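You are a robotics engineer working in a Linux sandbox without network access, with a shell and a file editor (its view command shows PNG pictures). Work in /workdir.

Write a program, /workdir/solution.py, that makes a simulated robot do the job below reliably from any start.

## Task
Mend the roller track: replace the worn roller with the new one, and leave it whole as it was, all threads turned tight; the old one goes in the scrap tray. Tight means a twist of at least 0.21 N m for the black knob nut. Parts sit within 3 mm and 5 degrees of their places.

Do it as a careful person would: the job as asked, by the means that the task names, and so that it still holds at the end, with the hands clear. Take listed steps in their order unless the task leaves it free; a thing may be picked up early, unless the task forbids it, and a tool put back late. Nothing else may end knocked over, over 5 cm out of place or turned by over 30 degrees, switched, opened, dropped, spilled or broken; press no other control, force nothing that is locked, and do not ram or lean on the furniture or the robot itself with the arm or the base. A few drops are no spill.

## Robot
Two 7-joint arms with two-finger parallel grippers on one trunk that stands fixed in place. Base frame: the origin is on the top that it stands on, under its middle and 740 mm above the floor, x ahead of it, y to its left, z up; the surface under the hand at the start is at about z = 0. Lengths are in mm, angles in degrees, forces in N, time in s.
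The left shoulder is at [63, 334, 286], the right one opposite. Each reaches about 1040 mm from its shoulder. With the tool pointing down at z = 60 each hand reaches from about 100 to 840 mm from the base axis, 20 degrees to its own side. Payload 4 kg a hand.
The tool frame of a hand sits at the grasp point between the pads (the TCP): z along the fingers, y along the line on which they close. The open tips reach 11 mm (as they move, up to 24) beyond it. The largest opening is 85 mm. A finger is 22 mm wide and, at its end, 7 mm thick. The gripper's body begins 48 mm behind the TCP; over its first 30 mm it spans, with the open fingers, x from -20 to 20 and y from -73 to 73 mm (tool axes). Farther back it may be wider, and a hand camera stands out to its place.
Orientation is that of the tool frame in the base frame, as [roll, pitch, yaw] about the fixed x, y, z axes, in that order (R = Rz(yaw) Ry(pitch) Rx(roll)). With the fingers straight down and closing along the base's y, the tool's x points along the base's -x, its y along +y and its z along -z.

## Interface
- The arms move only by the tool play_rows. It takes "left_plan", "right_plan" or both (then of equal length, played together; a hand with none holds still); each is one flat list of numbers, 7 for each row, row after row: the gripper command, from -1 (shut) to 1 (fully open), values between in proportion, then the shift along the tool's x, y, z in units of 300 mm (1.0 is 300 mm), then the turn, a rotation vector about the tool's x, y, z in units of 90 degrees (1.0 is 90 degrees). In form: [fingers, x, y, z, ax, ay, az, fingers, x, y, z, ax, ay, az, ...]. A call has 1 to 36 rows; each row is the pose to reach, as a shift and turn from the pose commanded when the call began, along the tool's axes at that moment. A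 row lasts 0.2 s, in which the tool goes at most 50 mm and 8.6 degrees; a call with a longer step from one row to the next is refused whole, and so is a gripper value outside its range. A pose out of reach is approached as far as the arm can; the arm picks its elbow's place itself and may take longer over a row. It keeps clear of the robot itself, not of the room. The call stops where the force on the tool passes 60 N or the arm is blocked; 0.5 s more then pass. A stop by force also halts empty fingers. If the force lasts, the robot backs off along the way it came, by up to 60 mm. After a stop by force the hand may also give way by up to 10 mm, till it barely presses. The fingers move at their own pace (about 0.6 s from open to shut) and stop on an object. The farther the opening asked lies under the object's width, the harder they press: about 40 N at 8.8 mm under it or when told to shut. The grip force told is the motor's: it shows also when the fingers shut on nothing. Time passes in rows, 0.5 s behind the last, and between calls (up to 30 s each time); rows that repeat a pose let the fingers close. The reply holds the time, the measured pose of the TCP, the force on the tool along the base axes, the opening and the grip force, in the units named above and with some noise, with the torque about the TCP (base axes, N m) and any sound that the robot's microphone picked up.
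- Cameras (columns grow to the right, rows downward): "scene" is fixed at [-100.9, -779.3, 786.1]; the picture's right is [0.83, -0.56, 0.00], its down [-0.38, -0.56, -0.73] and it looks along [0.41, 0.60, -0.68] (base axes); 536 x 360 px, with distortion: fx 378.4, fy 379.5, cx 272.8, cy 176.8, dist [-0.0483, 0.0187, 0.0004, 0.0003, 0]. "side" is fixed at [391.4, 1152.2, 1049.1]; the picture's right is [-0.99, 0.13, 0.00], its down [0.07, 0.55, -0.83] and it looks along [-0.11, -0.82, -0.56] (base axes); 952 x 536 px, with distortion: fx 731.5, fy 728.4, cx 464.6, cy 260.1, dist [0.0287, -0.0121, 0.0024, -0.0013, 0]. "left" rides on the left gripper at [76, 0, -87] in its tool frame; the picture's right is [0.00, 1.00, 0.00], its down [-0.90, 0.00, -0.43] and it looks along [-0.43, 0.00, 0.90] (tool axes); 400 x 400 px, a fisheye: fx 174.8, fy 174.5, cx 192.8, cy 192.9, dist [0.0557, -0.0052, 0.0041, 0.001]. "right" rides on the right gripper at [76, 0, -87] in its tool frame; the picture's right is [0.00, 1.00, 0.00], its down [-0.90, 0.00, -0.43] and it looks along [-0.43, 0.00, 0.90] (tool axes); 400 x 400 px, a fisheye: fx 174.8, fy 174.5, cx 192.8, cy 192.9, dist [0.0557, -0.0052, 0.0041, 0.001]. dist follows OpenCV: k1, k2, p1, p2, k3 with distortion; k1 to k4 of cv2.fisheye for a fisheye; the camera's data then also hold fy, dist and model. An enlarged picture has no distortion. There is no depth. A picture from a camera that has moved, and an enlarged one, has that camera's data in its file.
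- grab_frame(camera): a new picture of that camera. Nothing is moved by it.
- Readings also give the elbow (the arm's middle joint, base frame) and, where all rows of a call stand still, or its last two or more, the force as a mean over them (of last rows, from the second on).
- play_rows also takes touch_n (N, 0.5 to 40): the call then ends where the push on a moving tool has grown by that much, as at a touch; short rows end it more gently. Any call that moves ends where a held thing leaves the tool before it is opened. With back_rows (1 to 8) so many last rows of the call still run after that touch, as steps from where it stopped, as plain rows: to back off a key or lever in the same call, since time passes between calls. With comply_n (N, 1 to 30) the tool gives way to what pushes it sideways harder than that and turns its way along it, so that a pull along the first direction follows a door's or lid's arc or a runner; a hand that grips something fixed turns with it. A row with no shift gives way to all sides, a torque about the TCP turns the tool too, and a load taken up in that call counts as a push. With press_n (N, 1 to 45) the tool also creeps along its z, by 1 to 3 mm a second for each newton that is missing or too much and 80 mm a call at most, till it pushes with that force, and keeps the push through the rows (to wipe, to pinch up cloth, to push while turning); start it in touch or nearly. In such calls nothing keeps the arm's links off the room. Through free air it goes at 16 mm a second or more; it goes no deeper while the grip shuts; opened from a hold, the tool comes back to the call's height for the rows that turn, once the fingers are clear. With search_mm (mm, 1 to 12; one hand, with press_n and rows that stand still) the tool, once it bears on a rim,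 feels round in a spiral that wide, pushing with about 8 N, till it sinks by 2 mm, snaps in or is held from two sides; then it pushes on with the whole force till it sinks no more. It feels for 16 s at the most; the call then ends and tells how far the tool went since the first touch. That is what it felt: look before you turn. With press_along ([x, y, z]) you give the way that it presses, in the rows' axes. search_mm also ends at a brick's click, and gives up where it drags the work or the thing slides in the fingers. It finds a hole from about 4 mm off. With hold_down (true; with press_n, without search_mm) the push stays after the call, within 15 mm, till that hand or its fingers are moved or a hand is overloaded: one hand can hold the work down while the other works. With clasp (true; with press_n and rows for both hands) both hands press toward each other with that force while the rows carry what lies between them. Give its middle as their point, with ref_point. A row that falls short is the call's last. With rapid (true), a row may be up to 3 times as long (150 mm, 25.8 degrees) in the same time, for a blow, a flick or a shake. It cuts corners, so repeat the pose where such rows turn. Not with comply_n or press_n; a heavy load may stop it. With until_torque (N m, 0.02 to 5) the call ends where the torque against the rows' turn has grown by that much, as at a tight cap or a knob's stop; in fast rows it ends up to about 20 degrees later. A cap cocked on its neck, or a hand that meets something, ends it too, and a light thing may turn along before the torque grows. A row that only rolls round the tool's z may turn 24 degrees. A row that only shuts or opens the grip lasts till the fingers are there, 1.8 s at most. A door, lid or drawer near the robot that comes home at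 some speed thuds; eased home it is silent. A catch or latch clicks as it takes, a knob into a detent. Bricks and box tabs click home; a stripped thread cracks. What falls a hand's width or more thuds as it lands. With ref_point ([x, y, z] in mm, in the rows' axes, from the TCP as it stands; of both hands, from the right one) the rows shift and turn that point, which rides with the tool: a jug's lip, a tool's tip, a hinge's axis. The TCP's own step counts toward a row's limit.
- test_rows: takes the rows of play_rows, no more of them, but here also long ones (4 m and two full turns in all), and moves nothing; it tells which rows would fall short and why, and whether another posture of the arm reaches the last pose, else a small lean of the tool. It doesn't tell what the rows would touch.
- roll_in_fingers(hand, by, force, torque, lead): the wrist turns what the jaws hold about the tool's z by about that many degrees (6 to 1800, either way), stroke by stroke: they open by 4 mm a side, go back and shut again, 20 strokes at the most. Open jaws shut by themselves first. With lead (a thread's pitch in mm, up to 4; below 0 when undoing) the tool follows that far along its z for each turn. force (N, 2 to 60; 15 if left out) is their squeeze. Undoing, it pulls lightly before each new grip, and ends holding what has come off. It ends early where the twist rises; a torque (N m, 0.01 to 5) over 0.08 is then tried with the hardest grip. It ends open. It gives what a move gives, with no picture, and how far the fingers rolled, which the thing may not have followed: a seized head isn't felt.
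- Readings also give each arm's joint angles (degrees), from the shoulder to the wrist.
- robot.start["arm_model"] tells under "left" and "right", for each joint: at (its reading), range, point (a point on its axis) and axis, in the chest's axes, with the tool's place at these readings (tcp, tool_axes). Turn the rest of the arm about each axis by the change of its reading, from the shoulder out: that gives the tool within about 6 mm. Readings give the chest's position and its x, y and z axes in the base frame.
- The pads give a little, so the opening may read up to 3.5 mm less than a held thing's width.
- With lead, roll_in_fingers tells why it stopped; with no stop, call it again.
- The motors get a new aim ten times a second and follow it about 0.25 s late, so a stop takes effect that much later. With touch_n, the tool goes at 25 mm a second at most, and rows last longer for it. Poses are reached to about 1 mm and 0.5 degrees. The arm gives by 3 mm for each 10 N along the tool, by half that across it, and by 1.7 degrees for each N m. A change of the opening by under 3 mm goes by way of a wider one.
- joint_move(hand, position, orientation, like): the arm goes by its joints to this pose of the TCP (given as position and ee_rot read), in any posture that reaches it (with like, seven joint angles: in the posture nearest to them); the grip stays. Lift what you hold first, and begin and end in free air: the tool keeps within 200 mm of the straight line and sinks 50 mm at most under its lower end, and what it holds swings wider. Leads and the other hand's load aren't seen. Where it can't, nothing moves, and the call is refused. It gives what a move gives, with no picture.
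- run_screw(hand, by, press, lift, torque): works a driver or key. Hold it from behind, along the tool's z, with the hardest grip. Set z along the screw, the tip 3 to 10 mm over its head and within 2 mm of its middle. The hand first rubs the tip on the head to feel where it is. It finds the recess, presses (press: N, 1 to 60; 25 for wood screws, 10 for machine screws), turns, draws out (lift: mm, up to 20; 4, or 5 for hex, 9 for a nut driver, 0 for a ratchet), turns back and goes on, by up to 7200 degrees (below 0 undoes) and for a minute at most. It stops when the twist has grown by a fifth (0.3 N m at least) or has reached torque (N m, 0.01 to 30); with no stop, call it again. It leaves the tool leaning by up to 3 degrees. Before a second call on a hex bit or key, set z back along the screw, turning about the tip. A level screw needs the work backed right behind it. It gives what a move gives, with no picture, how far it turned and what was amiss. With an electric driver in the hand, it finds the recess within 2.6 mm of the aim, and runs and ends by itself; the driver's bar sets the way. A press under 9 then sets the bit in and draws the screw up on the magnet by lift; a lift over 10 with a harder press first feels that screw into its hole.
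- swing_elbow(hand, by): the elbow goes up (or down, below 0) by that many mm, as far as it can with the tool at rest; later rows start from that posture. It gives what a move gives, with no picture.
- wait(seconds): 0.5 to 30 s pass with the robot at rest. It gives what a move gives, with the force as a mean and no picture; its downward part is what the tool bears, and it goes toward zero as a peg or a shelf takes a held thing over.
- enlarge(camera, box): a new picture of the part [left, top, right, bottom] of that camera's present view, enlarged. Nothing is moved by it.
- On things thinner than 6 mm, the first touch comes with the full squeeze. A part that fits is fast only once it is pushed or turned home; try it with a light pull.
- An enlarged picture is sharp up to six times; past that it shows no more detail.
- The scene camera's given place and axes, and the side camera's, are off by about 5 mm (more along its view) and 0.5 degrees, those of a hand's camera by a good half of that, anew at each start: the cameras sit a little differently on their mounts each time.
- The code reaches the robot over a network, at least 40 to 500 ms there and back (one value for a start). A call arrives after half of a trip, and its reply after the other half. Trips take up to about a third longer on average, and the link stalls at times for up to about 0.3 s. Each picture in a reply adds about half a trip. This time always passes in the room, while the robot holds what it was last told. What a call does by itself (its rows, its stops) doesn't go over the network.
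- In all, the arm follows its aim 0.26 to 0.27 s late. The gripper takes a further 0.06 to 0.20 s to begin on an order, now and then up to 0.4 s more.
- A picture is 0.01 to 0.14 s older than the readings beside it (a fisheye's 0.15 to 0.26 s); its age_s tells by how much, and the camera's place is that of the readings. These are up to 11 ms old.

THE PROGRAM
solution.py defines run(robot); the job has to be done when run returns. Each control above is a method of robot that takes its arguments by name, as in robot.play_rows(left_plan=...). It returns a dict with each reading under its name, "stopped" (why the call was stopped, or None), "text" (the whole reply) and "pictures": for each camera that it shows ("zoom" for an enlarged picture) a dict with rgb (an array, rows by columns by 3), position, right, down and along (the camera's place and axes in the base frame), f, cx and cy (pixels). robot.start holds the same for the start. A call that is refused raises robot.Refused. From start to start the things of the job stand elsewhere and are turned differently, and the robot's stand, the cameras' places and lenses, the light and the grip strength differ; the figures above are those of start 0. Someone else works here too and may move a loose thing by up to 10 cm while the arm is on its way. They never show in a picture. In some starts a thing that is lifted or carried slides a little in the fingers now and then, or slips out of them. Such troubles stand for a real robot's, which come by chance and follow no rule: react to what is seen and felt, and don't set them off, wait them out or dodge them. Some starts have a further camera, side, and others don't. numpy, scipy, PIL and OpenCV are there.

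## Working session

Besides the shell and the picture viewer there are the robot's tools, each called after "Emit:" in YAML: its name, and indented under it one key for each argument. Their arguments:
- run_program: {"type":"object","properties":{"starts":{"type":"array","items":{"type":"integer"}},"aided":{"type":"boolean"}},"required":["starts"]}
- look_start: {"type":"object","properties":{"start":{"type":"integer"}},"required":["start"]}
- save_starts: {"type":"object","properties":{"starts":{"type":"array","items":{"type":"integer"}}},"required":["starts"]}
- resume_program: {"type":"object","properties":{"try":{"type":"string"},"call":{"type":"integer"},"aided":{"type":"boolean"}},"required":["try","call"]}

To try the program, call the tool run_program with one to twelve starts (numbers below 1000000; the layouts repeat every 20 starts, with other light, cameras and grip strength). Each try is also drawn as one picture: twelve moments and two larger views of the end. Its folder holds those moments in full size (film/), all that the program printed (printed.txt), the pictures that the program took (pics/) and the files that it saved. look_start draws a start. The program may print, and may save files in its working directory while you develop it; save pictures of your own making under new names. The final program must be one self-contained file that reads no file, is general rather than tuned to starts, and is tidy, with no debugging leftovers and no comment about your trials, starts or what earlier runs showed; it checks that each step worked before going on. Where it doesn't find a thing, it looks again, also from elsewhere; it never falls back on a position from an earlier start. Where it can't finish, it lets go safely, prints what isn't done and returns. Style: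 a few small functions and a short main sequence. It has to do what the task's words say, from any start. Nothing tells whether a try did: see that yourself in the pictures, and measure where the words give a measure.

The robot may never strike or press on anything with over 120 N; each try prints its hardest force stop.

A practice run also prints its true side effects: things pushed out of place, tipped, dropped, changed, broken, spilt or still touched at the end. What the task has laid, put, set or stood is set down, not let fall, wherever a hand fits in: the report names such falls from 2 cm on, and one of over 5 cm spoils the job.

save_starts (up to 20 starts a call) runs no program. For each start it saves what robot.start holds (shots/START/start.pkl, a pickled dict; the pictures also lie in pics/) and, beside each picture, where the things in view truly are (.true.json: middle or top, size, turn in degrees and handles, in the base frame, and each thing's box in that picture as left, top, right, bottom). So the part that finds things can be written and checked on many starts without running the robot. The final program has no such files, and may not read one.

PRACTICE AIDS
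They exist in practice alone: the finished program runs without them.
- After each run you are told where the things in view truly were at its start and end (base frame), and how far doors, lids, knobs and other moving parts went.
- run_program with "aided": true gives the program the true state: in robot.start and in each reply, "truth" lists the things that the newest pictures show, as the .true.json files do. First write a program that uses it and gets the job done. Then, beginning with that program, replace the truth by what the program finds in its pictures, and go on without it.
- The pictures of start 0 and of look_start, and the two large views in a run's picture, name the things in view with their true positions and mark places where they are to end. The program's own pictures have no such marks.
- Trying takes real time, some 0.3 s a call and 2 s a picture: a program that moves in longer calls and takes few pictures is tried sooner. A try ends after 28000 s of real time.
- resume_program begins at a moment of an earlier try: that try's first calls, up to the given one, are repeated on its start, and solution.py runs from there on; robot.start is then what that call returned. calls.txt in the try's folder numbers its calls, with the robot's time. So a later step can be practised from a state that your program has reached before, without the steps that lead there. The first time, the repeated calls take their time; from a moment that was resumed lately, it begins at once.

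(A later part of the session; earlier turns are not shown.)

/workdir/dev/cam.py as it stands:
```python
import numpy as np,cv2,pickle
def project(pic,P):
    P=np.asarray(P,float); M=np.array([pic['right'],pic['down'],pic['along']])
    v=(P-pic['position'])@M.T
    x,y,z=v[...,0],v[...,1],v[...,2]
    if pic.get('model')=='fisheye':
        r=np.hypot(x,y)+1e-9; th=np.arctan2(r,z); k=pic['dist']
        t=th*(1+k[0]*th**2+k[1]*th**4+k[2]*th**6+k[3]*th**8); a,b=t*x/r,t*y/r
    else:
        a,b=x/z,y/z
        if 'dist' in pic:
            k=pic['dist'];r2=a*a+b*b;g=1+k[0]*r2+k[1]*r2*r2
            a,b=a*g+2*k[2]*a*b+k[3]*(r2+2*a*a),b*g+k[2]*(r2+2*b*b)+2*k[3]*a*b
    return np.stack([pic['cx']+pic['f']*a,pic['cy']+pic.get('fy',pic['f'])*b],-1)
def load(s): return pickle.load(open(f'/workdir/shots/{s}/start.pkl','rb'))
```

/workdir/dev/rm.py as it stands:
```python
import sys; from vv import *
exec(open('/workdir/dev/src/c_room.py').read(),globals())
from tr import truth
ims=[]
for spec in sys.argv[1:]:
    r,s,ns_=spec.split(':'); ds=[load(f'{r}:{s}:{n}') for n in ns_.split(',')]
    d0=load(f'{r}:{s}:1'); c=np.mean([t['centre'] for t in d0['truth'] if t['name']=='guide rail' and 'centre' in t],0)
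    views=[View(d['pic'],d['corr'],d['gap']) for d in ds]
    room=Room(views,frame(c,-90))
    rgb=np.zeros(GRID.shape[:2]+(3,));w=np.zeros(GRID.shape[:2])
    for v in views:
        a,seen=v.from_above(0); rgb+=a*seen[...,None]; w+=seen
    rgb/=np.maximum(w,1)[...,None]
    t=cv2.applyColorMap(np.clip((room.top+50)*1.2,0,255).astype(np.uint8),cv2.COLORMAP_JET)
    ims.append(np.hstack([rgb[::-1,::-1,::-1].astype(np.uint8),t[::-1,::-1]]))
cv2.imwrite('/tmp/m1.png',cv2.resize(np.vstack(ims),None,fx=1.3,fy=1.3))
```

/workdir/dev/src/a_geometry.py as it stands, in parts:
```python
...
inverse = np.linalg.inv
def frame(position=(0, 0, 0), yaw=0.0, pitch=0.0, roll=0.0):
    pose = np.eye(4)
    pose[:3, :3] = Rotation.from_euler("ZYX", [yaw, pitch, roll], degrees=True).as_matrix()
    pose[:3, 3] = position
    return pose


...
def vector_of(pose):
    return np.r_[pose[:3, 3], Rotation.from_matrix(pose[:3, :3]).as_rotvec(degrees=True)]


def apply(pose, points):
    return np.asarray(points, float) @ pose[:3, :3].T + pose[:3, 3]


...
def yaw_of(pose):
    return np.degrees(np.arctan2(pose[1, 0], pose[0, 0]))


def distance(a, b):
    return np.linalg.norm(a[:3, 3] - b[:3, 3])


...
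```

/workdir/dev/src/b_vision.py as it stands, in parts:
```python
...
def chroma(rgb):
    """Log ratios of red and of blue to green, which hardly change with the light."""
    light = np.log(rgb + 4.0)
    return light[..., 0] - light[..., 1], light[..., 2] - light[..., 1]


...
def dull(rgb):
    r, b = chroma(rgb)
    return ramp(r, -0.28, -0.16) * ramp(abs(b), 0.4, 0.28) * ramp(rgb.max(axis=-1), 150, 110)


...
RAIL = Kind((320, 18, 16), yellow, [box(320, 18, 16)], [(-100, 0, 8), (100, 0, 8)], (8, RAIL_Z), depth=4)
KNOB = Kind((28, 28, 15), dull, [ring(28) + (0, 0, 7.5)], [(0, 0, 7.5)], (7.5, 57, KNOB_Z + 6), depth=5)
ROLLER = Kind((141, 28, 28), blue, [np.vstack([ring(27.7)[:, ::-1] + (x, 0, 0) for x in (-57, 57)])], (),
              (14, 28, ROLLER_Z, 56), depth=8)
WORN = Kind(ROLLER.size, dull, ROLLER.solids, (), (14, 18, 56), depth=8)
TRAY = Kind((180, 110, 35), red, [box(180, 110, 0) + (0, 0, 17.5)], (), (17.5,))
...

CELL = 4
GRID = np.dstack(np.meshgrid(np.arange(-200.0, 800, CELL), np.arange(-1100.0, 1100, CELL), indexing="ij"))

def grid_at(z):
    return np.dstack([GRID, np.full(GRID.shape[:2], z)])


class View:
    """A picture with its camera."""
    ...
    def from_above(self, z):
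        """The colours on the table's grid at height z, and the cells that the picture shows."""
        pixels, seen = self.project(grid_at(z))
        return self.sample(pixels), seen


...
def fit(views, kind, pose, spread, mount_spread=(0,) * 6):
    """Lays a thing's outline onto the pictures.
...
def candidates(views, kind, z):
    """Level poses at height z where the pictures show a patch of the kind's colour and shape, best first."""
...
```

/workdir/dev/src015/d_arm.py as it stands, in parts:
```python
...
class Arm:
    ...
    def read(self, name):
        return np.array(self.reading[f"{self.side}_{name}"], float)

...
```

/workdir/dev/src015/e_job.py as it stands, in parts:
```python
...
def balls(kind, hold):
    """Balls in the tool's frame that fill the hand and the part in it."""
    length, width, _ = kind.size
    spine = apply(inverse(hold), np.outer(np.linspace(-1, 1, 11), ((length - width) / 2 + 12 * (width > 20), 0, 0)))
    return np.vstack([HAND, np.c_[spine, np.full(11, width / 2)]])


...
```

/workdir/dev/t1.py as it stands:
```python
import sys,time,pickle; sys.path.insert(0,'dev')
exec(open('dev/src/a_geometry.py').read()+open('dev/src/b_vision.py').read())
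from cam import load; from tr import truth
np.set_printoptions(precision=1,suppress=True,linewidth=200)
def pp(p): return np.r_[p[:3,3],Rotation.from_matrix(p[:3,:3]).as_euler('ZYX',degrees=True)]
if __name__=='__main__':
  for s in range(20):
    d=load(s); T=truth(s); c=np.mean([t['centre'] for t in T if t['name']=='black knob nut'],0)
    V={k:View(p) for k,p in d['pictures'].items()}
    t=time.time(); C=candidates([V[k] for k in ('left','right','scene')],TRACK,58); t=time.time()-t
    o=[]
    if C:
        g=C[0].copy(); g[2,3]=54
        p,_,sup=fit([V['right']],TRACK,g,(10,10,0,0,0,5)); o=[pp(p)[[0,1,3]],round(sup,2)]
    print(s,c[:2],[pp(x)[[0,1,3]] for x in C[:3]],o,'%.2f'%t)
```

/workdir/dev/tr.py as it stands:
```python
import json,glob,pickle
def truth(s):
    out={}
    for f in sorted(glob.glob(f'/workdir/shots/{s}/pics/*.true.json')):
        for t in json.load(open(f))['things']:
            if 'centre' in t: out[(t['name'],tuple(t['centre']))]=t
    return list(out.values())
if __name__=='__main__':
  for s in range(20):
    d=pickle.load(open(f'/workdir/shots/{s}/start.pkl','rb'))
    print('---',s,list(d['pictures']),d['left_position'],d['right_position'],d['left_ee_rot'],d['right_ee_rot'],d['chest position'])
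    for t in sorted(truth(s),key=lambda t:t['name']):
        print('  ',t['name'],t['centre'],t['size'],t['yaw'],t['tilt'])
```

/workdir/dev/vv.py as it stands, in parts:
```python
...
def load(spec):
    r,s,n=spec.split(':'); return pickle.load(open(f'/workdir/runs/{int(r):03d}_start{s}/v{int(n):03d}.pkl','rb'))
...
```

```bash
cd /workdir/dev; sed -i "s/^HOLE = .*/HOLE = 7.2/" src/b_vision.py
cat > src/c_room.py <<'EOF'


class Room:
    """What a set of pictures tells about the table: how high things stand on it, and where a loose thing lies."""

    def __init__(self, views, track):
        self.views, self.widened = views, {}
        along, across, _ = np.moveaxis(apply(inverse(track), grid_at(0)), -1, 0)
        layers = [(np.dstack(chroma(rgb)), seen) for rgb, seen in (view.from_above(0) for view in views)]
        in_front = (abs(along) < 400) & (across < -85) & (across > -200)
        mat = np.median(np.vstack([tint[seen & in_front] for tint, seen in layers]), axis=0)
        bare = [seen & (np.linalg.norm(tint - mat, axis=2) < 0.4 * np.linalg.norm(mat)) for tint, seen in layers]
        bare = cv2.medianBlur(np.uint8(np.any(bare, axis=0)), 3)
        patches = cv2.connectedComponents(bare)[1]
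        table = np.uint8(np.isin(patches, patches[in_front & (bare > 0)]))
        cv2.fillConvexPoly(table, cv2.convexHull(cv2.findNonZero(table)), 1)
        leaflet = cv2.morphologyEx((1 - bare) * (across > 95), cv2.MORPH_OPEN, np.ones((25, 25)))
        x, y = np.moveaxis(GRID, -1, 0)
        self.top = np.max([np.where(table, np.where(bare, -50, 55), 120),
                           np.where((abs(along) < 165) & (abs(across) < 82), 78, -50),
                           np.where(leaflet, np.minimum(1.4 * (across - 95), 270), -50),
                           np.where((x < 82) & (abs(y) < 35), 105, -50),                        # the robot's bracket,
                           np.where(np.hypot(x, y) < 52, 400, -50),                             # its pole
                           np.where(np.hypot(x - 60, abs(y) - 330) < 50, 400, -50)], axis=0)    # and its arms' feet

    def height(self, points, radius):
        """The top of the highest thing within radius of each point."""
        size = 2 * round(radius / CELL) + 1
        if size not in self.widened:
            disc = cv2.getStructuringElement(cv2.MORPH_ELLIPSE, (size, size))
            self.widened[size] = cv2.dilate(self.top.astype(np.float32), disc)
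        cells = np.clip(np.round((points[..., :2] - GRID[0, 0]) / CELL).astype(int), 0, np.array(self.top.shape) - 1)
        return self.widened[size][cells[..., 0], cells[..., 1]]

    def clear(self, poses, balls, margin):
        """For each pose, whether the balls that ride with it stay above all things within margin of them."""
        poses = np.asarray(poses)
        middles = [poses[:, :3] @ np.r_[ball[:3], 1] for ball in balls]
        return np.all([middle[:, 2] - radius > self.height(middle, radius + margin)
                       for middle, radius in zip(middles, balls[:, 3])], axis=0)

    def settle(self, kind, guess):
        """Fits a thing to the pictures, lying level if it nearly does. Gives its pose and the support for it."""
        pose, _, support = fit(self.views, kind, guess, (10, 10, 6, 0, 3, 10))
        level = min(kind.levels, key=lambda z: abs(z - pose[2, 3]))
        if abs(level - pose[2, 3]) < 3.5 and abs(pose[2, 0]) < 0.06:
            pose, _, support = fit(self.views, kind, frame((*pose[:2, 3], level), yaw_of(pose)), (10, 10, 0, 0, 0, 10))
        return pose, support

    def locate(self, kind, last, others):
        """The pose of a thing that was last seen at last, if at all, and is none of the others; or None."""
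        def stranger(pose):
            return self.height(pose[:3, 3], 0) < 100 and all(np.hypot(*(pose - o)[:2, 3]) > 20 for o in others)

        found = [] if last is None else [self.settle(kind, last)]
        if not any(support > 0.7 and stranger(pose) for pose, support in found):
            for level in kind.levels:
                guesses = filter(stranger, candidates(self.views, kind, level))
                found += [self.settle(kind, guess) for guess in itertools.islice(guesses, 4)]
        found = [(support - (0 if last is None else distance(pose, last) / 1500), pose)
                 for pose, support in found if support > 0.35 and stranger(pose)]
        pose = max(found, key=lambda entry: entry[0], default=(0, None))[1]
        if pose is not None and last is not None and pose[:3, 0] @ last[:3, 0] < 0:
            pose = pose @ frame(yaw=180)
        return pose
EOF
cat > sv.py <<'EOF'
# lists survey triples of a run
import glob,sys; from vv import *
def surveys(run):
    for dd in sorted(glob.glob(f'/workdir/runs/{run:03d}_start*')):
        s=dd.split('start')[1]; cur=[]
        for f in sorted(glob.glob(dd+'/v*.pkl'))[4:]:
            d=pickle.load(open(f,'rb')); n=int(f[-7:-4])
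            if abs(d['tool'][2,3]-300)<5: cur.append(n)
            else: cur=[]
            if len(cur)==3: yield s,cur; cur=[]
if __name__=='__main__':
    o={}
    for s,c in surveys(int(sys.argv[1])): o.setdefault(s,[]).append(c[0])
    for s in o: print(s,o[s])
EOF
python3 sv.py 15; cd ..; OMP_NUM_THREADS=1 python3 dev/t1.py
```

```text
0 [5, 8, 11, 15, 20, 24]
1 [5, 8, 11, 15, 20, 24]
12 [5, 8, 11, 15, 20, 24]
13 [5, 8, 11, 15, 20, 24]
14 [5, 8, 11, 15, 20, 24]
18 [5, 8, 11, 15, 20, 24]
2 [5, 8, 11, 15]
3 [5, 8, 11, 15, 20, 24]
4 [5, 8, 11, 15, 20, 24]
7 [5, 8, 11, 15, 20, 24]
9 [5, 8, 11, 15, 20, 24]
0 [ 290. -210.] [array([ 288., -212.,   92.]), array([ 424., -212.,   88.]), array([ 152., -220.,   92.])] [array([ 288.3, -210. ,   90.1]), np.float64(0.78)] 1.20
1 [ 290. -260.] [array([ 288., -264.,   88.]), array([ 424., -256.,   92.]), array([ 152., -260.,   88.])] [array([ 284.5, -261.1,   90.4]), np.float64(0.73)] 1.29
2 [290. -10.] [array([288., -20.,  92.]), array([424., -20.,  92.]), array([152., -20.,  92.])] [array([290.3, -14.3,  90.2]), np.float64(0.42)] 1.25
3 [240. -60.] [array([244., -56.,  88.]), array([108., -52.,  88.]), array([380., -48.,  92.])] [array([235.7, -54.8,  90. ]), np.float64(0.86)] 1.17
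4 [ 240. -260.] [array([ 232., -256.,   88.]), array([  92., -252.,   88.]), array([ 372., -264.,   88.])] [array([ 230.5, -251.7,   90.4]), np.float64(0.69)] 1.19
5 [ 290. -310.] [array([ 292., -304.,   88.]), array([ 296., -136.,   88.]), array([ 160., -300.,   88.])] [array([ 289.6, -308.6,   90. ]), np.float64(0.73)] 1.21
6 [290. -10.] [array([292., -12.,  92.]), array([428.,  -8.,  92.]), array([156.,  -8.,  88.])] [array([292.3, -11.7,  90. ]), np.float64(0.93)] 1.24
7 [ 240. -210.] [array([ 236., -208.,   92.]), array([ 100., -216.,   92.]), array([ 376., -216.,   88.])] [array([ 240.4, -208.8,   90.3]), np.float64(0.91)] 1.18
8 [ 240. -210.] [array([ 244., -216.,   92.]), array([ 384., -212.,   92.]), array([ 108., -216.,   92.])] [array([ 240.7, -210.2,   90.1]), np.float64(0.76)] 1.26
9 [ 240. -410.] [array([ 248., -412.,   92.]), array([ 112., -416.,   92.]), array([ 380., -412.,   88.])] [array([ 239.2, -410.3,   90. ]), np.float64(0.73)] 1.27
10 [ 290. -210.] [array([ 296., -212.,   88.]), array([ 160., -208.,   88.]), array([ 428., -200.,   92.])] [array([ 290.2, -213.4,   90.4]), np.float64(0.9)] 1.17
11 [ 290. -260.] [array([ 288., -260.,   88.]), array([ 424., -256.,   92.]), array([ 152., -256.,   88.])] [array([ 284.1, -258.4,   89.7]), np.float64(0.88)] 1.20
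12 [ 290. -260.] [array([ 284., -256.,   92.]), array([ 420., -260.,   92.]), array([ 148., -260.,   92.])] [array([ 286.8, -265.2,   90. ]), np.float64(0.77)] 1.31
13 [ 240. -410.] [array([ 240., -416.,   92.]), array([ 372., -412.,   92.]), array([ 236., -584.,   88.])] [array([ 243.7, -410.5,   90.1]), np.float64(0.79)] 1.20
14 [ 240. -310.] [array([ 240., -312.,   92.]), array([ 376., -304.,   92.]), array([ 240., -152.,   92.])] [array([ 230.1, -311.4,   90.3]), np.float64(0.64)] 1.18
15 [290. -10.] [array([280., -12.,  92.]), array([416.,  -4.,  92.]), array([144.,  -8.,  88.])] [array([285.8,  -5.1,  90.3]), np.float64(0.7)] 1.13
16 [240. -60.] [array([248., -52.,  88.]), array([384., -56.,  88.]), array([252., 116.,  88.])] [array([240.3, -61.1,  90.3]), np.float64(0.81)] 1.03
17 [ 240. -410.] [array([ 244., -408.,   92.]), array([ -40., 1096.,   92.]), array([ 380., -404.,   92.])] [array([ 244.6, -416.3,   90.3]), np.float64(0.43)] 1.19
18 [290. -10.] [array([292., -12.,  92.]), array([156., -16.,  92.]), array([428., -20.,  88.])] [array([290.4,  -8.8,  90. ]), np.float64(0.93)] 1.27
19 [ 290. -410.] [array([ 284., -416.,   88.]), array([ 416., -416.,   92.]), array([ 148., -412.,   88.])] [array([ 289.4, -413.3,   90.4]), np.float64(0.74)] 1.29
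```

```bash
cd /workdir/dev; cat > es.py <<'EOF'
# evaluates Room.locate on the surveys of a run
import sys,time; from sv import *
exec(open('/workdir/dev/src/c_room.py').read(),globals())
from multiprocessing import Pool
np.set_printoptions(precision=1,suppress=True,linewidth=200)
run=int(sys.argv[1]); keys=sys.argv[2].split(','); mode=sys.argv[3]
K={'knob':('black knob nut',KNOB,0),'roller':('roller',ROLLER,90),'worn':('worn roller',WORN,90),'rail':('guide rail',RAIL,0),'tray':('scrap tray',TRAY,90)}
def job(j):
    s,ns=j; ds=[load(f'{run}:{s}:{n}') for n in ns]; d0=load(f'{run}:{s}:1')
    c=np.mean([t['centre'] for t in d0['truth'] if t['name']=='guide rail' and 'centre' in t],0)
    room=Room([View(d['pic'],d['corr'],d['gap']) for d in ds],frame(c,-90)); out=[]
    rng=np.random.default_rng(ns[0])
    for key in keys:
        name,kind,dy=K[key]
        T={tuple(t['centre']):t for d in ds for t in d['truth'] if t['name']==name and 'centre' in t}
        P=[frame(t['centre'],t['yaw']+dy) for t in T.values()]
        for p in P:
            ontrack=abs(p[0,3]-c[0])<80 and abs(p[1,3]-c[1])<160
            if key=='roller' and ontrack and abs(p[1,3]-c[1]+25)>5: continue
            if key=='worn' and ontrack: continue
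            a=rng.uniform(0,6.3); last={'same':p,'none':None,'moved':frame((80*np.cos(a),80*np.sin(a),0))@p@frame(yaw=20)}[mode]
            if last is None and (ontrack or key in('knob','rail')): continue
            t=time.time(); q=room.locate(kind,last,[o for o in P if o is not p]); t=time.time()-t
            if q is None: out.append((key,ontrack,s,ns[0],p[:3,3],None,t)); continue
            e=vector_of(inverse(p)@q); e[5]=0 if key=='knob' else (yaw_of(q)-yaw_of(p)+90)%180-90; e[3]=0; e[4]=np.degrees(q[2,0])
            out.append((key,ontrack,s,ns[0],p[:3,3],np.r_[e,room.settle(kind,q)[1]],t))
    return out
J=[j for j in surveys(run) if j[1][0] in eval(sys.argv[4])]
with Pool(2) as p: R=sum(p.map(job,J),[])
for key in keys:
  for on in (False,True):
    r=[x for x in R if x[0]==key and x[1]==on]
    if not r: continue
    E=np.array([x[5] for x in r if x[5] is not None and abs(x[5][:3]).max()<5]).reshape(-1,7)
    print(key,'track' if on else 'table',len(r),'ok',len(E),'t %.1f'%np.mean([x[6] for x in r]),*(('mean',E.mean(0),'sd',E.std(0),'minsup %.2f'%E[:,6].min()) if len(E) else ()))
    for x in r:
        if x[5] is None or abs(x[5][:3]).max()>2.2 or x[5][6]<0.5: print('    ',x[2:6])
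EOF
OMP_NUM_THREADS=1 python3 es.py 15 knob,rail,roller,tray same "(5,15,24)"
```

```text
knob table 31 ok 31 t 0.6 mean [ 0.1 -0.2 -0.6  0.   0.   0.   0.9] sd [0.5 0.7 0.6 0.  0.  0.  0.1] minsup 0.70
     ('7', 15, array([268.,  89.,   8.]), array([-0.6, -0.1, -4.1,  0. ,  0. ,  0. ,  0.7]))
knob track 33 ok 22 t 6.9 mean [-0.2  0.3 -1.6  0.   0.   0.   0.6] sd [0.4 1.1 1.6 0.  0.  0.  0.2] minsup 0.42
     ('0', 5, array([ 358., -210.,   70.]), array([ 0.9, -0.3, -8.9,  0. ,  0. ,  0. ,  0.4]))
     ('0', 15, array([ 358., -210.,   70.]), array([ 0.2, -0.6, -1.4,  0. ,  0. ,  0. ,  0.5]))
     ('1', 5, array([ 358., -260.,   70.]), array([-0. , -0.8, -8.8,  0. ,  0. ,  0. ,  0.5]))
     ('12', 5, array([ 358., -260.,   70.]), array([ 0. , -0.5, -7.3,  0. ,  0. ,  0. ,  0.3]))
     ('12', 15, array([ 358., -260.,   70.]), array([ 0.1, -1.1, -9.4,  0. ,  0. ,  0. ,  0.4]))
     ('13', 5, array([ 308., -410.,   70.]), array([-0.2, -0.2, -2.5,  0. ,  0. ,  0. ,  0.4]))
     ('13', 15, array([ 308., -410.,   70.]), array([-0.3, -0.4, -2.7,  0. ,  0. ,  0. ,  0.4]))
     ('14', 5, array([ 308., -310.,   70.]), array([ 0.7,  0. , -8.5,  0. ,  0. ,  0. ,  0.4]))
     ('14', 15, array([ 308., -310.,   70.]), array([ 0.3,  0.3, -9.2,  0. ,  0. ,  0. ,  0.5]))
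     ('18', 5, array([222., -10.,  70.]), array([-1. , -0.3, -2.6,  0. ,  0. ,  0. ,  0.5]))
     ('18', 5, array([358., -10.,  70.]), array([-1. , -0.8, -2.9,  0. ,  0. ,  0. ,  0.5]))
     ('18', 15, array([358., -10.,  70.]), array([-0.4, -0.1, -9.1,  0. ,  0. ,  0. ,  0.5]))
     ('2', 5, array([222., -10.,  70.]), array([ 0.2, -0.4, -2.7,  0. ,  0. ,  0. ,  0.6]))
     ('2', 5, array([358., -10.,  70.]), array([-0.7, -0.3, -2.3,  0. ,  0. ,  0. ,  0.5]))
     ('2', 15, array([358., -10.,  70.]), array([-0.2, -0.4, -2.2,  0. ,  0. ,  0. ,  0.6]))
     ('3', 5, array([172., -60.,  70.]), array([-0.2, -0.2, -3.7,  0. ,  0. ,  0. ,  0.5]))
     ('3', 5, array([308., -60.,  70.]), array([ 0.1,  0.7, -3.7,  0. ,  0. ,  0. ,  0.4]))
     ('3', 15, array([308., -60.,  70.]), array([-0.4,  0.9, -3.1,  0. ,  0. ,  0. ,  0.5]))
     ('4', 5, array([ 308., -260.,   70.]), array([ 0.5, -1.2, -8.5,  0. ,  0. ,  0. ,  0.5]))
     ('4', 15, array([ 308., -260.,   70.]), array([ 0.4, -1.3, -8.5,  0. ,  0. ,  0. ,  0.5]))
     ('7', 5, array([ 172., -210.,   70.]), array([-0.4, -1. , -3.3,  0. ,  0. ,  0. ,  0.7]))
     ('7', 5, array([ 308., -210.,   70.]), array([ 0.5, -1.2, -9.1,  0. ,  0. ,  0. ,  0.5]))
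     ('7', 15, array([ 308., -210.,   70.]), array([ 1. , -1. , -8.9,  0. ,  0. ,  0. ,  0.4]))
     ('9', 5, array([ 172., -410.,   70.]), array([0.3, 3.2, 1.3, 0. , 0. , 0. , 0.9]))
     ('9', 5, array([ 308., -410.,   70.]), array([-0.1, -0.2, -2.7,  0. ,  0. ,  0. ,  0.4]))
     ('9', 15, array([ 308., -410.,   70.]), array([ 0.3,  0.3, -2.7,  0. ,  0. ,  0. ,  0.4]))
rail table 10 ok 10 t 5.0 mean [-0.1 -0.6  0.   0.   0.   0.1  0.7] sd [0.6 0.7 0.  0.  0.  0.4 0.2] minsup 0.48
     ('9', 24, array([  16., -729.,    8.]), array([-0.9, -1.3,  0. ,  0. ,  0. , -0.8,  0.5]))
rail track 54 ok 53 t 3.6 mean [-0.1 -0.1 -0.1  0.  -0.   0.1  0.8] sd [0.3 0.6 0.5 0.  0.  0.1 0.2] minsup 0.53
     ('18', 5, array([222., -10.,  54.]), array([ -2.2,  -5. , -11. ,   0. ,  -2. ,  -0.7,   0.6]))
     ('2', 5, array([222., -10.,  54.]), array([-0.5, -2.2, -4. ,  0. , -0.3,  0.1,  0.7]))
roller table 32 ok 29 t 3.4 mean [-0.2  0.6  0.   0.   0.   0.1  0.9] sd [0.5 0.5 0.  0.  0.  0.3 0.1] minsup 0.67
     ('13', 5, array([ 112., -135.,   28.]), array([  19.9, -300. ,    8. ,    0. ,    0. ,   58.7,    0.4]))
     ('13', 15, array([ 112., -135.,   28.]), array([  17.2, -305.6,   22.8,    0. ,    3.2,   58.7,    0.4]))
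     ('13', 24, array([ 112., -135.,   28.]), array([  17.1, -306. ,   24.2,    0. ,    3.3,   58.9,    0.4]))
roller track 32 ok 32 t 4.8 mean [0.2 0.5 0.3 0.  0.1 0.1 0.8] sd [1.  0.4 1.1 0.  0.3 0.3 0.1] minsup 0.46
     ('14', 15, array([ 240., -335.,   36.]), array([0.9, 0.8, 4.6, 0. , 1. , 0.8, 0.9]))
     ('4', 15, array([ 240., -285.,   36.]), array([1.3, 0.6, 0. , 0. , 0. , 0. , 0.5]))
     ('7', 24, array([ 240., -235.,   36.]), array([-0.6,  1.5,  4.4,  0. ,  1.3,  0.7,  0.8]))
tray table 32 ok 16 t 0.9 mean [ 1.  -0.4 -3.4  0.   0.4  0.2  0.8] sd [0.8 1.7 1.9 0.  0.4 0.3 0.1] minsup 0.71
     ('0', 5, array([ 300., -510.,   18.]), array([ 0.9, -2.2, -4.9,  0. ,  0.5,  0.1,  0.7]))
     ('0', 15, array([ 300., -510.,   18.]), array([ 0.8, -1.9, -4.5,  0. ,  0.6, -0. ,  0.7]))
     ('0', 24, array([ 300., -510.,   18.]), array([ 1. , -2. , -4.7,  0. ,  0.4,  0. ,  0.7]))
     ('1', 5, array([ 300., -560.,   18.]), array([ 1.2, -1.4, -4.2,  0. ,  1.2,  0.5,  0.8]))
     ('1', 15, array([ 300., -560.,   18.]), array([ 1.2, -1.8, -4.7,  0. ,  0.8,  0.4,  0.7]))
     ('1', 24, array([ 300., -560.,   18.]), array([ 1.2, -2. , -4.8,  0. ,  0.8,  0.2,  0.7]))
     ('12', 5, array([ 300., -560.,   18.]), array([ 0.8, -1.4, -5.7,  0. ,  0.3, -0.2,  0.7]))
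     ('12', 15, array([ 300., -560.,   18.]), array([ 0.7, -1.6, -5.7,  0. ,  0.2, -0.1,  0.7]))
     ('12', 24, array([ 300., -560.,   18.]), array([ 0.7, -1.2, -5.3,  0. ,  0.4, -0. ,  0.7]))
     ('13', 5, array([ 250., -710.,   18.]), array([ 1.5, -1. , -5.5,  0. ,  0.4, -0.1,  0.7]))
     ('13', 15, array([ 250., -710.,   18.]), array([ 1.6, -0.9, -5.3,  0. ,  0.5, -0.1,  0.7]))
     ('13', 24, array([ 250., -710.,   18.]), array([ 1.7, -1.1, -5.3,  0. ,  0.3, -0.1,  0.7]))
     ('14', 5, array([ 250., -610.,   18.]), array([ 2. , -1.7, -5. ,  0. , -0.3,  0.2,  0.7]))
     ('14', 15, array([ 250., -610.,   18.]), array([ 2.1, -2. , -5.4,  0. , -0.4,  0.1,  0.7]))
     ('14', 24, array([ 250., -610.,   18.]), array([ 1.9, -2. , -5.4,  0. , -0.2,  0. ,  0.7]))
     ('18', 5, array([146., -83.,  18.]), array([-0.4, -1.1, -5.8,  0. ,  0.9,  1.2,  0.8]))
     ('18', 15, array([146., -83.,  18.]), array([-0.9,  0. , -4.9,  0. ,  1. ,  1. ,  0.8]))
     ('18', 24, array([146., -83.,  18.]), array([-0.8,  7.1, -4.9,  0. ,  1.4, -0.1,  0.6]))
     ('3', 15, array([ 250., -360.,   18.]), array([ 2.1,  2.4, -0.5,  0. ,  0. ,  0.1,  0.9]))
     ('4', 5, array([ 250., -560.,   18.]), array([ 0.4, -1.3, -4.8,  0. ,  0.6,  0.1,  0.7]))
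     ('4', 15, array([ 250., -560.,   18.]), array([ 0.5, -1.1, -4.7,  0. ,  0.8,  0.2,  0.7]))
     ('4', 24, array([ 250., -560.,   18.]), array([ 0.3, -1.5, -5. ,  0. ,  0.5,  0. ,  0.7]))
     ('7', 5, array([ 250., -510.,   18.]), array([ 0.6, -1.8, -5.5,  0. ,  0.4, -0.1,  0.8]))
     ('7', 15, array([ 250., -510.,   18.]), array([ 0.5, -1.6, -5.2,  0. ,  0.6, -0.1,  0.8]))
     ('7', 24, array([ 250., -510.,   18.]), array([ 0.6, -1.2, -4.1,  0. , -0.4, -0.3,  0.8]))
     ('9', 5, array([ 250., -710.,   18.]), array([ 1.2, -1.2, -5.9,  0. ,  0.6, -0.2,  0.7]))
     ('9', 15, array([ 250., -710.,   18.]), array([ 1.4, -0.9, -5.2,  0. ,  0.9, -0.1,  0.7]))
     ('9', 24, array([ 250., -710.,   18.]), array([ 1.4, -1. , -5.4,  0. ,  0.7, -0.2,  0.7]))
```

```bash
cd /workdir/dev; python3 rm.py 15:13:5,6,7 15:18:5,6,7 15:3:24,25,26 15:9:24,25,26 15:2:15,16,17
```

```text
(no output)
```

View /tmp/m1.png

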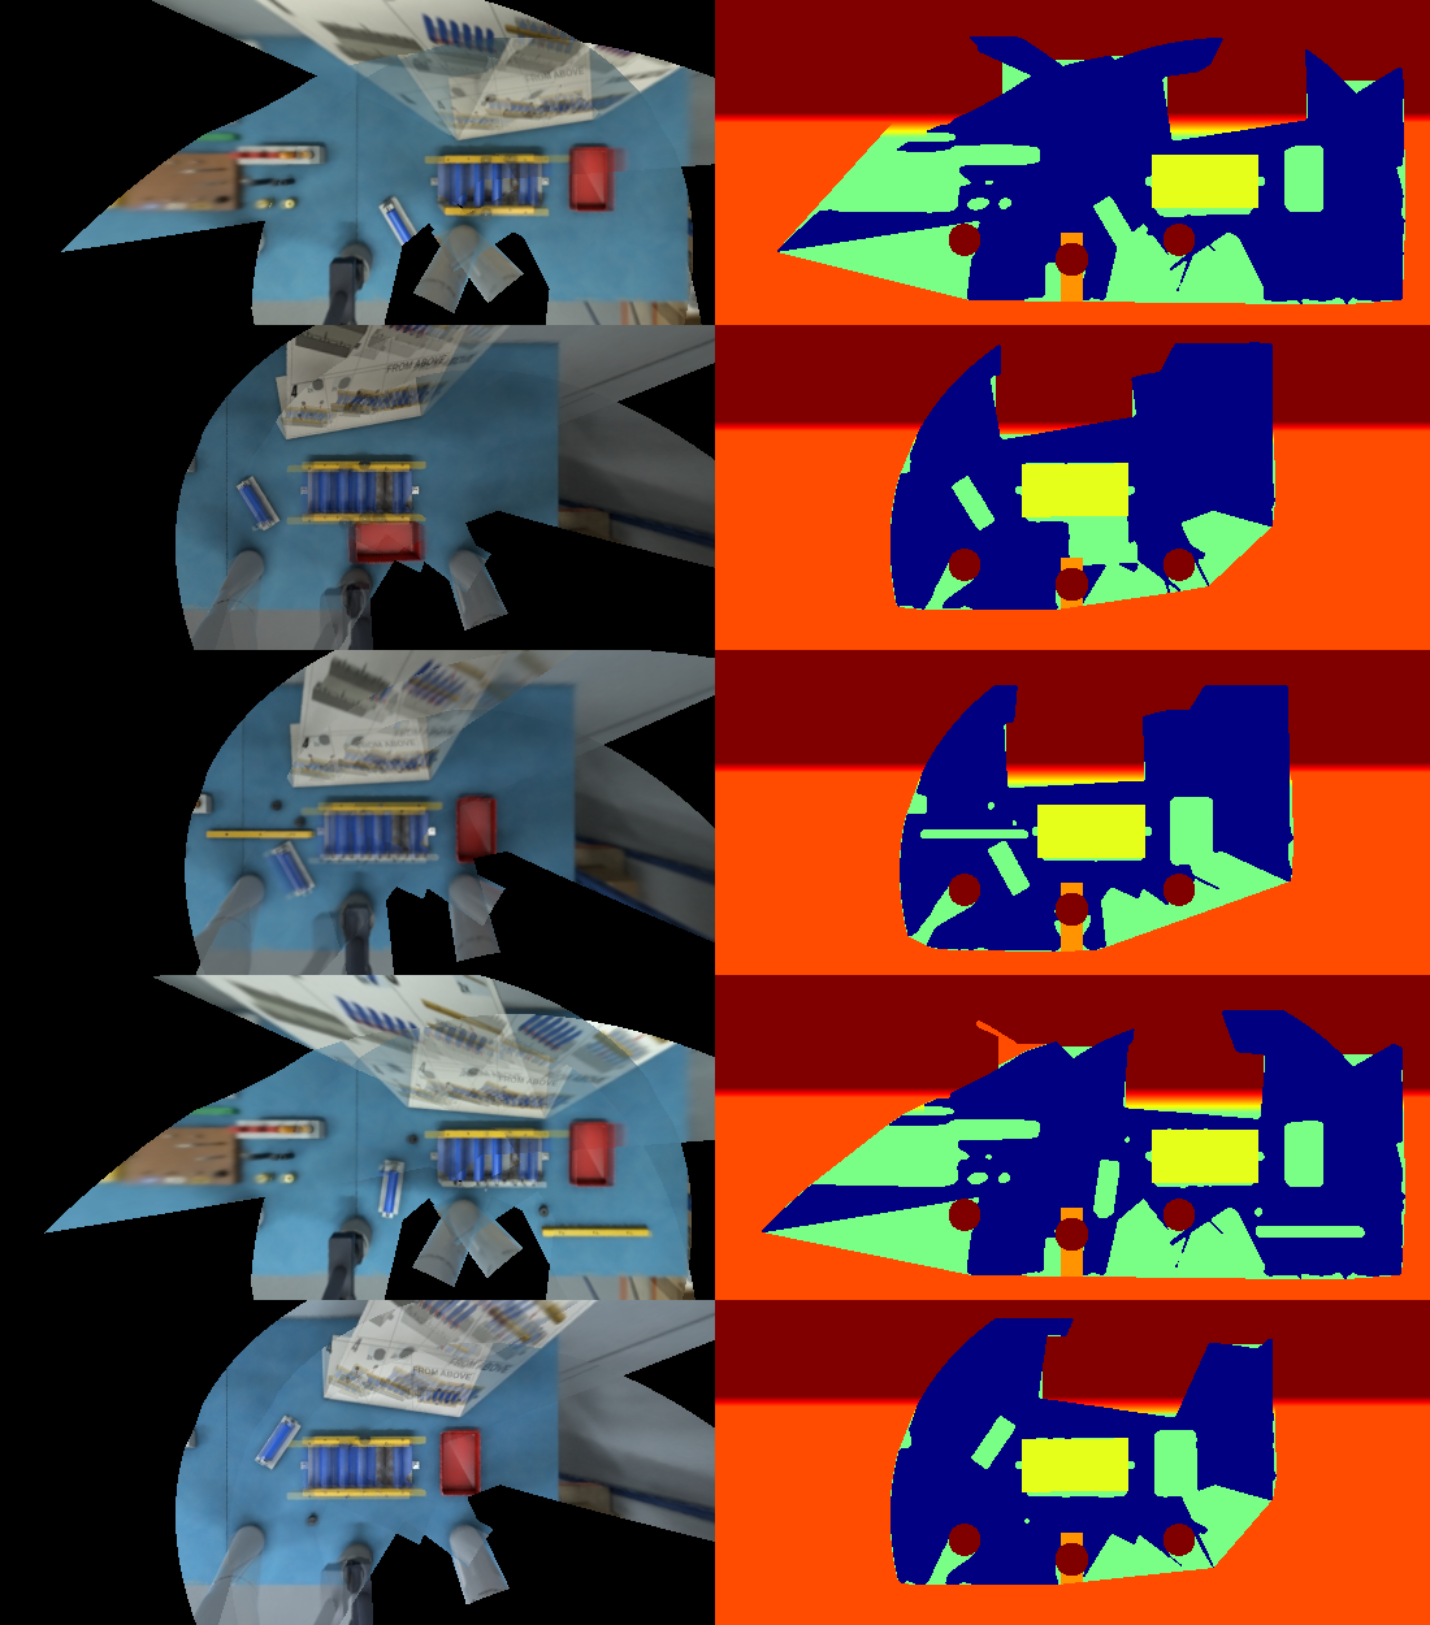

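```bash
cd /workdir/dev; python3 - <<'EOF'
s=open('src/c_room.py').read()
i=s.index('    def settle(self')
s=s[:i]+'''    def locate(self, kind, last, others):
        """The pose of a thing that was last seen at last, if at all, and is none of the others; or None."""
        def possible(pose):
            return self.height(pose[:3, 3], 0) < 100 and all(np.hypot(*(pose - other)[:2, 3]) > 20 for other in others)

        def rated(guess, spread=LYING, handicap=0.0):
            pose, _, support = fit(self.views, kind, guess, spread)
            far = 0 if last is None else distance(pose, last) / 1500
            return (support - far - handicap if support > SURE and possible(pose) else -1), pose

        found = [] if last is None else [rated(last)]
        if not found or found[0][0] < 0.7:
            guesses = [guess for level in kind.levels
                       for guess in itertools.islice(filter(possible, candidates(self.views, kind, level)), 3)]
            found += [rated(guess) for guess in guesses] + [rated(guess, ASKEW, 0.25) for guess in guesses[::2]]
        rating, pose = max(found, key=lambda entry: entry[0], default=(-1, None))
        if rating == -1:
            return None
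        return pose @ frame(yaw=180) if last is not None and pose[:3, 0] @ last[:3, 0] < 0 else pose
'''
open('src/c_room.py','w').write(s)
s=open('src/b_vision.py').read()
s=s.replace('''CELL = 4
''','''SURE = 0.33             # the share of an outline that must be borne out for a thing to count as seen
LYING, ASKEW, HELD = (10, 10, 0, 0, 0, 10), (10, 10, 10, 0, 5, 10), (12, 0.5, 2, 0, 5, 0.5)     # spreads for fit
CELL = 4
''')
open('src/b_vision.py','w').write(s)
EOF
sed -i 's/room.settle(kind,q)\[1\]/fit(room.views,kind,q,(1,1,0,0,0,1))[2]/' es.py
OMP_NUM_THREADS=1 python3 es.py 15 knob,rail,roller,tray same "(5,24)"; echo; OMP_NUM_THREADS=1 python3 es.py 15 knob,rail,roller,tray moved "(24,)"
```

```text
knob table 20 ok 20 t 0.3 mean [ 0.1 -0.   0.   0.   0.   0.   0.9] sd [0.6 0.7 0.  0.  0.  0.  0.1] minsup 0.75
knob track 22 ok 21 t 4.5 mean [-0.3  0.4  0.   0.   0.   0.   0.6] sd [0.7 1.2 0.  0.  0.  0.  0.2] minsup 0.39
     ('1', 5, array([ 358., -260.,   70.]), array([ 0.1, -1.3,  0. ,  0. ,  0. ,  0. ,  0.5]))
     ('12', 5, array([ 358., -260.,   70.]), array([  0.2,  -1.2, -13. ,   0. ,   0. ,   0. ,   0.5]))
     ('13', 5, array([ 308., -410.,   70.]), array([0. , 0. , 0. , 0. , 0. , 0. , 0.4]))
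     ('14', 5, array([ 308., -310.,   70.]), array([0.4, 0.5, 0. , 0. , 0. , 0. , 0.4]))
     ('3', 5, array([172., -60.,  70.]), array([-1.6,  2.6,  0. ,  0. ,  0. ,  0. ,  0.4]))
     ('3', 5, array([308., -60.,  70.]), array([0.9, 1.3, 0. , 0. , 0. , 0. , 0.4]))
     ('7', 5, array([ 308., -210.,   70.]), array([-0.9, -1.4,  0. ,  0. ,  0. ,  0. ,  0.4]))
     ('9', 5, array([ 172., -410.,   70.]), array([-0. ,  2.6,  0. ,  0. ,  0. ,  0. ,  0.9]))
     ('9', 5, array([ 308., -410.,   70.]), array([-0.1, -0.6,  0. ,  0. ,  0. ,  0. ,  0.4]))
rail table 10 ok 10 t 4.1 mean [-0.1 -0.5  0.   0.   0.   0.1  0.7] sd [0.6 0.6 0.  0.  0.  0.3 0.2] minsup 0.50
rail track 32 ok 32 t 2.6 mean [-0.1  0.   0.   0.   0.   0.1  0.8] sd [0.3 0.5 0.  0.  0.  0.1 0.2] minsup 0.53
roller table 21 ok 21 t 2.7 mean [-0.1  0.6  0.   0.   0.  -0.   0.8] sd [0.6 0.5 0.  0.  0.  0.3 0.2] minsup 0.33
     ('13', 5, array([ 112., -135.,   28.]), array([-0.3,  0.7,  0. ,  0. ,  0. , -0.8,  0.3]))
     ('13', 24, array([ 112., -135.,   28.]), array([ 0.1,  0.7,  0. ,  0. ,  0. , -0.3,  0.3]))
roller track 21 ok 21 t 1.0 mean [0.2 0.4 0.  0.  0.  0.1 0.8] sd [1.1 0.3 0.  0.  0.  0.3 0.1] minsup 0.60
tray table 21 ok 20 t 2.1 mean [ 1.3  0.8 -0.3  0.   0.  -0.1  0.7] sd [1.2 0.8 0.2 0.  0.  0.3 0.1] minsup 0.53
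     ('1', 5, array([ 300., -560.,   18.]), array([ 2.5,  0.4,  0. ,  0. ,  0. , -0. ,  0.6]))
     ('1', 24, array([ 300., -560.,   18.]), array([ 2.4,  0.5, -0.5,  0. ,  0. , -0.1,  0.6]))
     ('14', 5, array([ 250., -610.,   18.]), array([ 3.1, -0. , -0.5,  0. ,  0. ,  0.3,  0.6]))
     ('14', 24, array([ 250., -610.,   18.]), array([ 3.3, -0.3, -0.5,  0. ,  0. ,  0.2,  0.6]))
     ('18', 24, array([146., -83.,  18.]), array([-2.4,  9.3,  0. ,  0. ,  0. , -1.1,  0.6]))
     ('3', 24, array([ 250., -360.,   18.]), array([2. , 2.3, 0. , 0. , 0. , 0.1, 0.9]))

knob table 20 ok 6 t 5.7 mean [ 0.2 -0.4 -0.5  0.   0.   0.   0.8] sd [0.5 0.3 0.  0.  0.  0.  0. ] minsup 0.76
     ('0', 24, array([ 136., -116.,    8.]), None)
     ('0', 24, array([364.,  16.,   8.]), None)
     ('1', 24, array([220., -33.,   8.]), array([89.7, 91.3, 15.6,  0. ,  0. ,  0. ,  0.4]))
     ('1', 24, array([243.,  52.,   8.]), array([-75.5, 197.7,  15.6,   0. ,   0. ,   0. ,   0.4]))
     ('12', 24, array([220., -32.,   8.]), array([19.1, 54. , 85. ,  0. ,  0. ,  0. ,  0.4]))
     ('13', 24, array([  65., -560.,    8.]), array([-109.2,  -40.2,   -0.5,    0. ,    0. ,    0. ,    0.3]))
     ('13', 24, array([ 316., -164.,    8.]), array([133.5,  -0.6,  67.5,   0. ,   0. ,   0. ,   0.2]))
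     ('14', 24, array([135., -69.,   8.]), array([41.3, 86.2, 49. ,  0. ,  0. ,  0. ,  0.4]))
     ('14', 24, array([ 100., -572.,    8.]), array([-113. ,  -71.2,   -0.5,    0. ,    0. ,    0. ,    0.4]))
     ('3', 24, array([317., 245.,   8.]), array([221.8, 403.6,  49. ,   0. ,   0. ,   0. ,   0.4]))
     ('4', 24, array([173., -32.,   8.]), array([ 172.1, -354.6,   49. ,    0. ,    0. ,    0. ,    0.5]))
     ('4', 24, array([304., -45.,   8.]), array([ 343.7, -193.2,   49. ,    0. ,    0. ,    0. ,    0.5]))
     ('9', 24, array([  77., -573.,    8.]), array([  47.1, -464.6,   -0.5,    0. ,    0. ,    0. ,    0.3]))
     ('9', 24, array([ 291., -176.,    8.]), array([-18.6, -88.4,  -0.5,   0. ,   0. ,   0. ,   0.3]))
rail table 10 ok 10 t 3.9 mean [-0.1 -0.6  0.   0.   0.   0.1  0.7] sd [0.6 0.6 0.  0.  0.  0.3 0.2] minsup 0.50
rail track 10 ok 10 t 0.9 mean [-0.2  0.3  0.   0.   0.   0.1  1. ] sd [0.2 0.4 0.  0.  0.  0.1 0. ] minsup 0.89
roller table 10 ok 9 t 11.4 mean [0.1 0.7 0.  0.  0.  0.  0.9] sd [0.8 0.6 0.  0.  0.  0.3 0.1] minsup 0.67
     ('13', 24, array([ 112., -135.,   28.]), array([-80.1,  -3. ,   0. ,   0. ,   0. ,   4.7,   0.3]))
roller track 10 ok 10 t 10.7 mean [0.  0.5 0.  0.  0.  0.1 0.8] sd [1.3 0.2 0.  0.  0.  0.2 0.1] minsup 0.60
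tray table 10 ok 9 t 1.9 mean [ 1.6  0.2 -0.3  0.   0.   0.2  0.7] sd [0.8 1.1 0.2 0.  0.  0.6 0.1] minsup 0.57
     ('1', 24, array([ 300., -560.,   18.]), array([ 2.5, -0.1,  0. ,  0. ,  0. ,  0.3,  0.6]))
     ('14', 24, array([ 250., -610.,   18.]), array([ 3.3, -0.3, -0.5,  0. ,  0. ,  0.2,  0.6]))
     ('18', 24, array([146., -83.,  18.]), array([-2.2,  9.1, -0.5,  0. ,  0. , -1.1,  0.6]))
```

```bash
cd /workdir/dev; cat > /tmp/k1.py <<'EOF'
import sys; sys.path.insert(0,'/workdir/dev'); from sv import *
exec(open('/workdir/dev/src/c_room.py').read(),globals())
ims=[]
for s in (0,1,4,13):
    ds=[load(f'15:{s}:{n}') for n in (24,25,26)]
    views=[View(d['pic'],d['corr'],d['gap']) for d in ds]
    L=[v.from_above(15) for v in views]
    ev=np.array([dull(r)*m for r,m in L]); w=np.sum([m for r,m in L],0)
    rgb=np.sum([r*m[...,None] for r,m in L],0)/np.maximum(w,1)[...,None]
    row=[rgb[...,::-1],np.dstack([ev.max(0)*255]*3),np.dstack([ev.sum(0)/np.maximum(w,1)*255]*3)]
    ims.append(np.hstack([x[40:180,100:340][::-1,::-1] for x in row]))
cv2.imwrite('/tmp/m1.png',cv2.resize(np.vstack(ims).astype(np.uint8),None,fx=2.3,fy=2.3))
EOF
python3 /tmp/k1.py
```

```text
(no output)
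```

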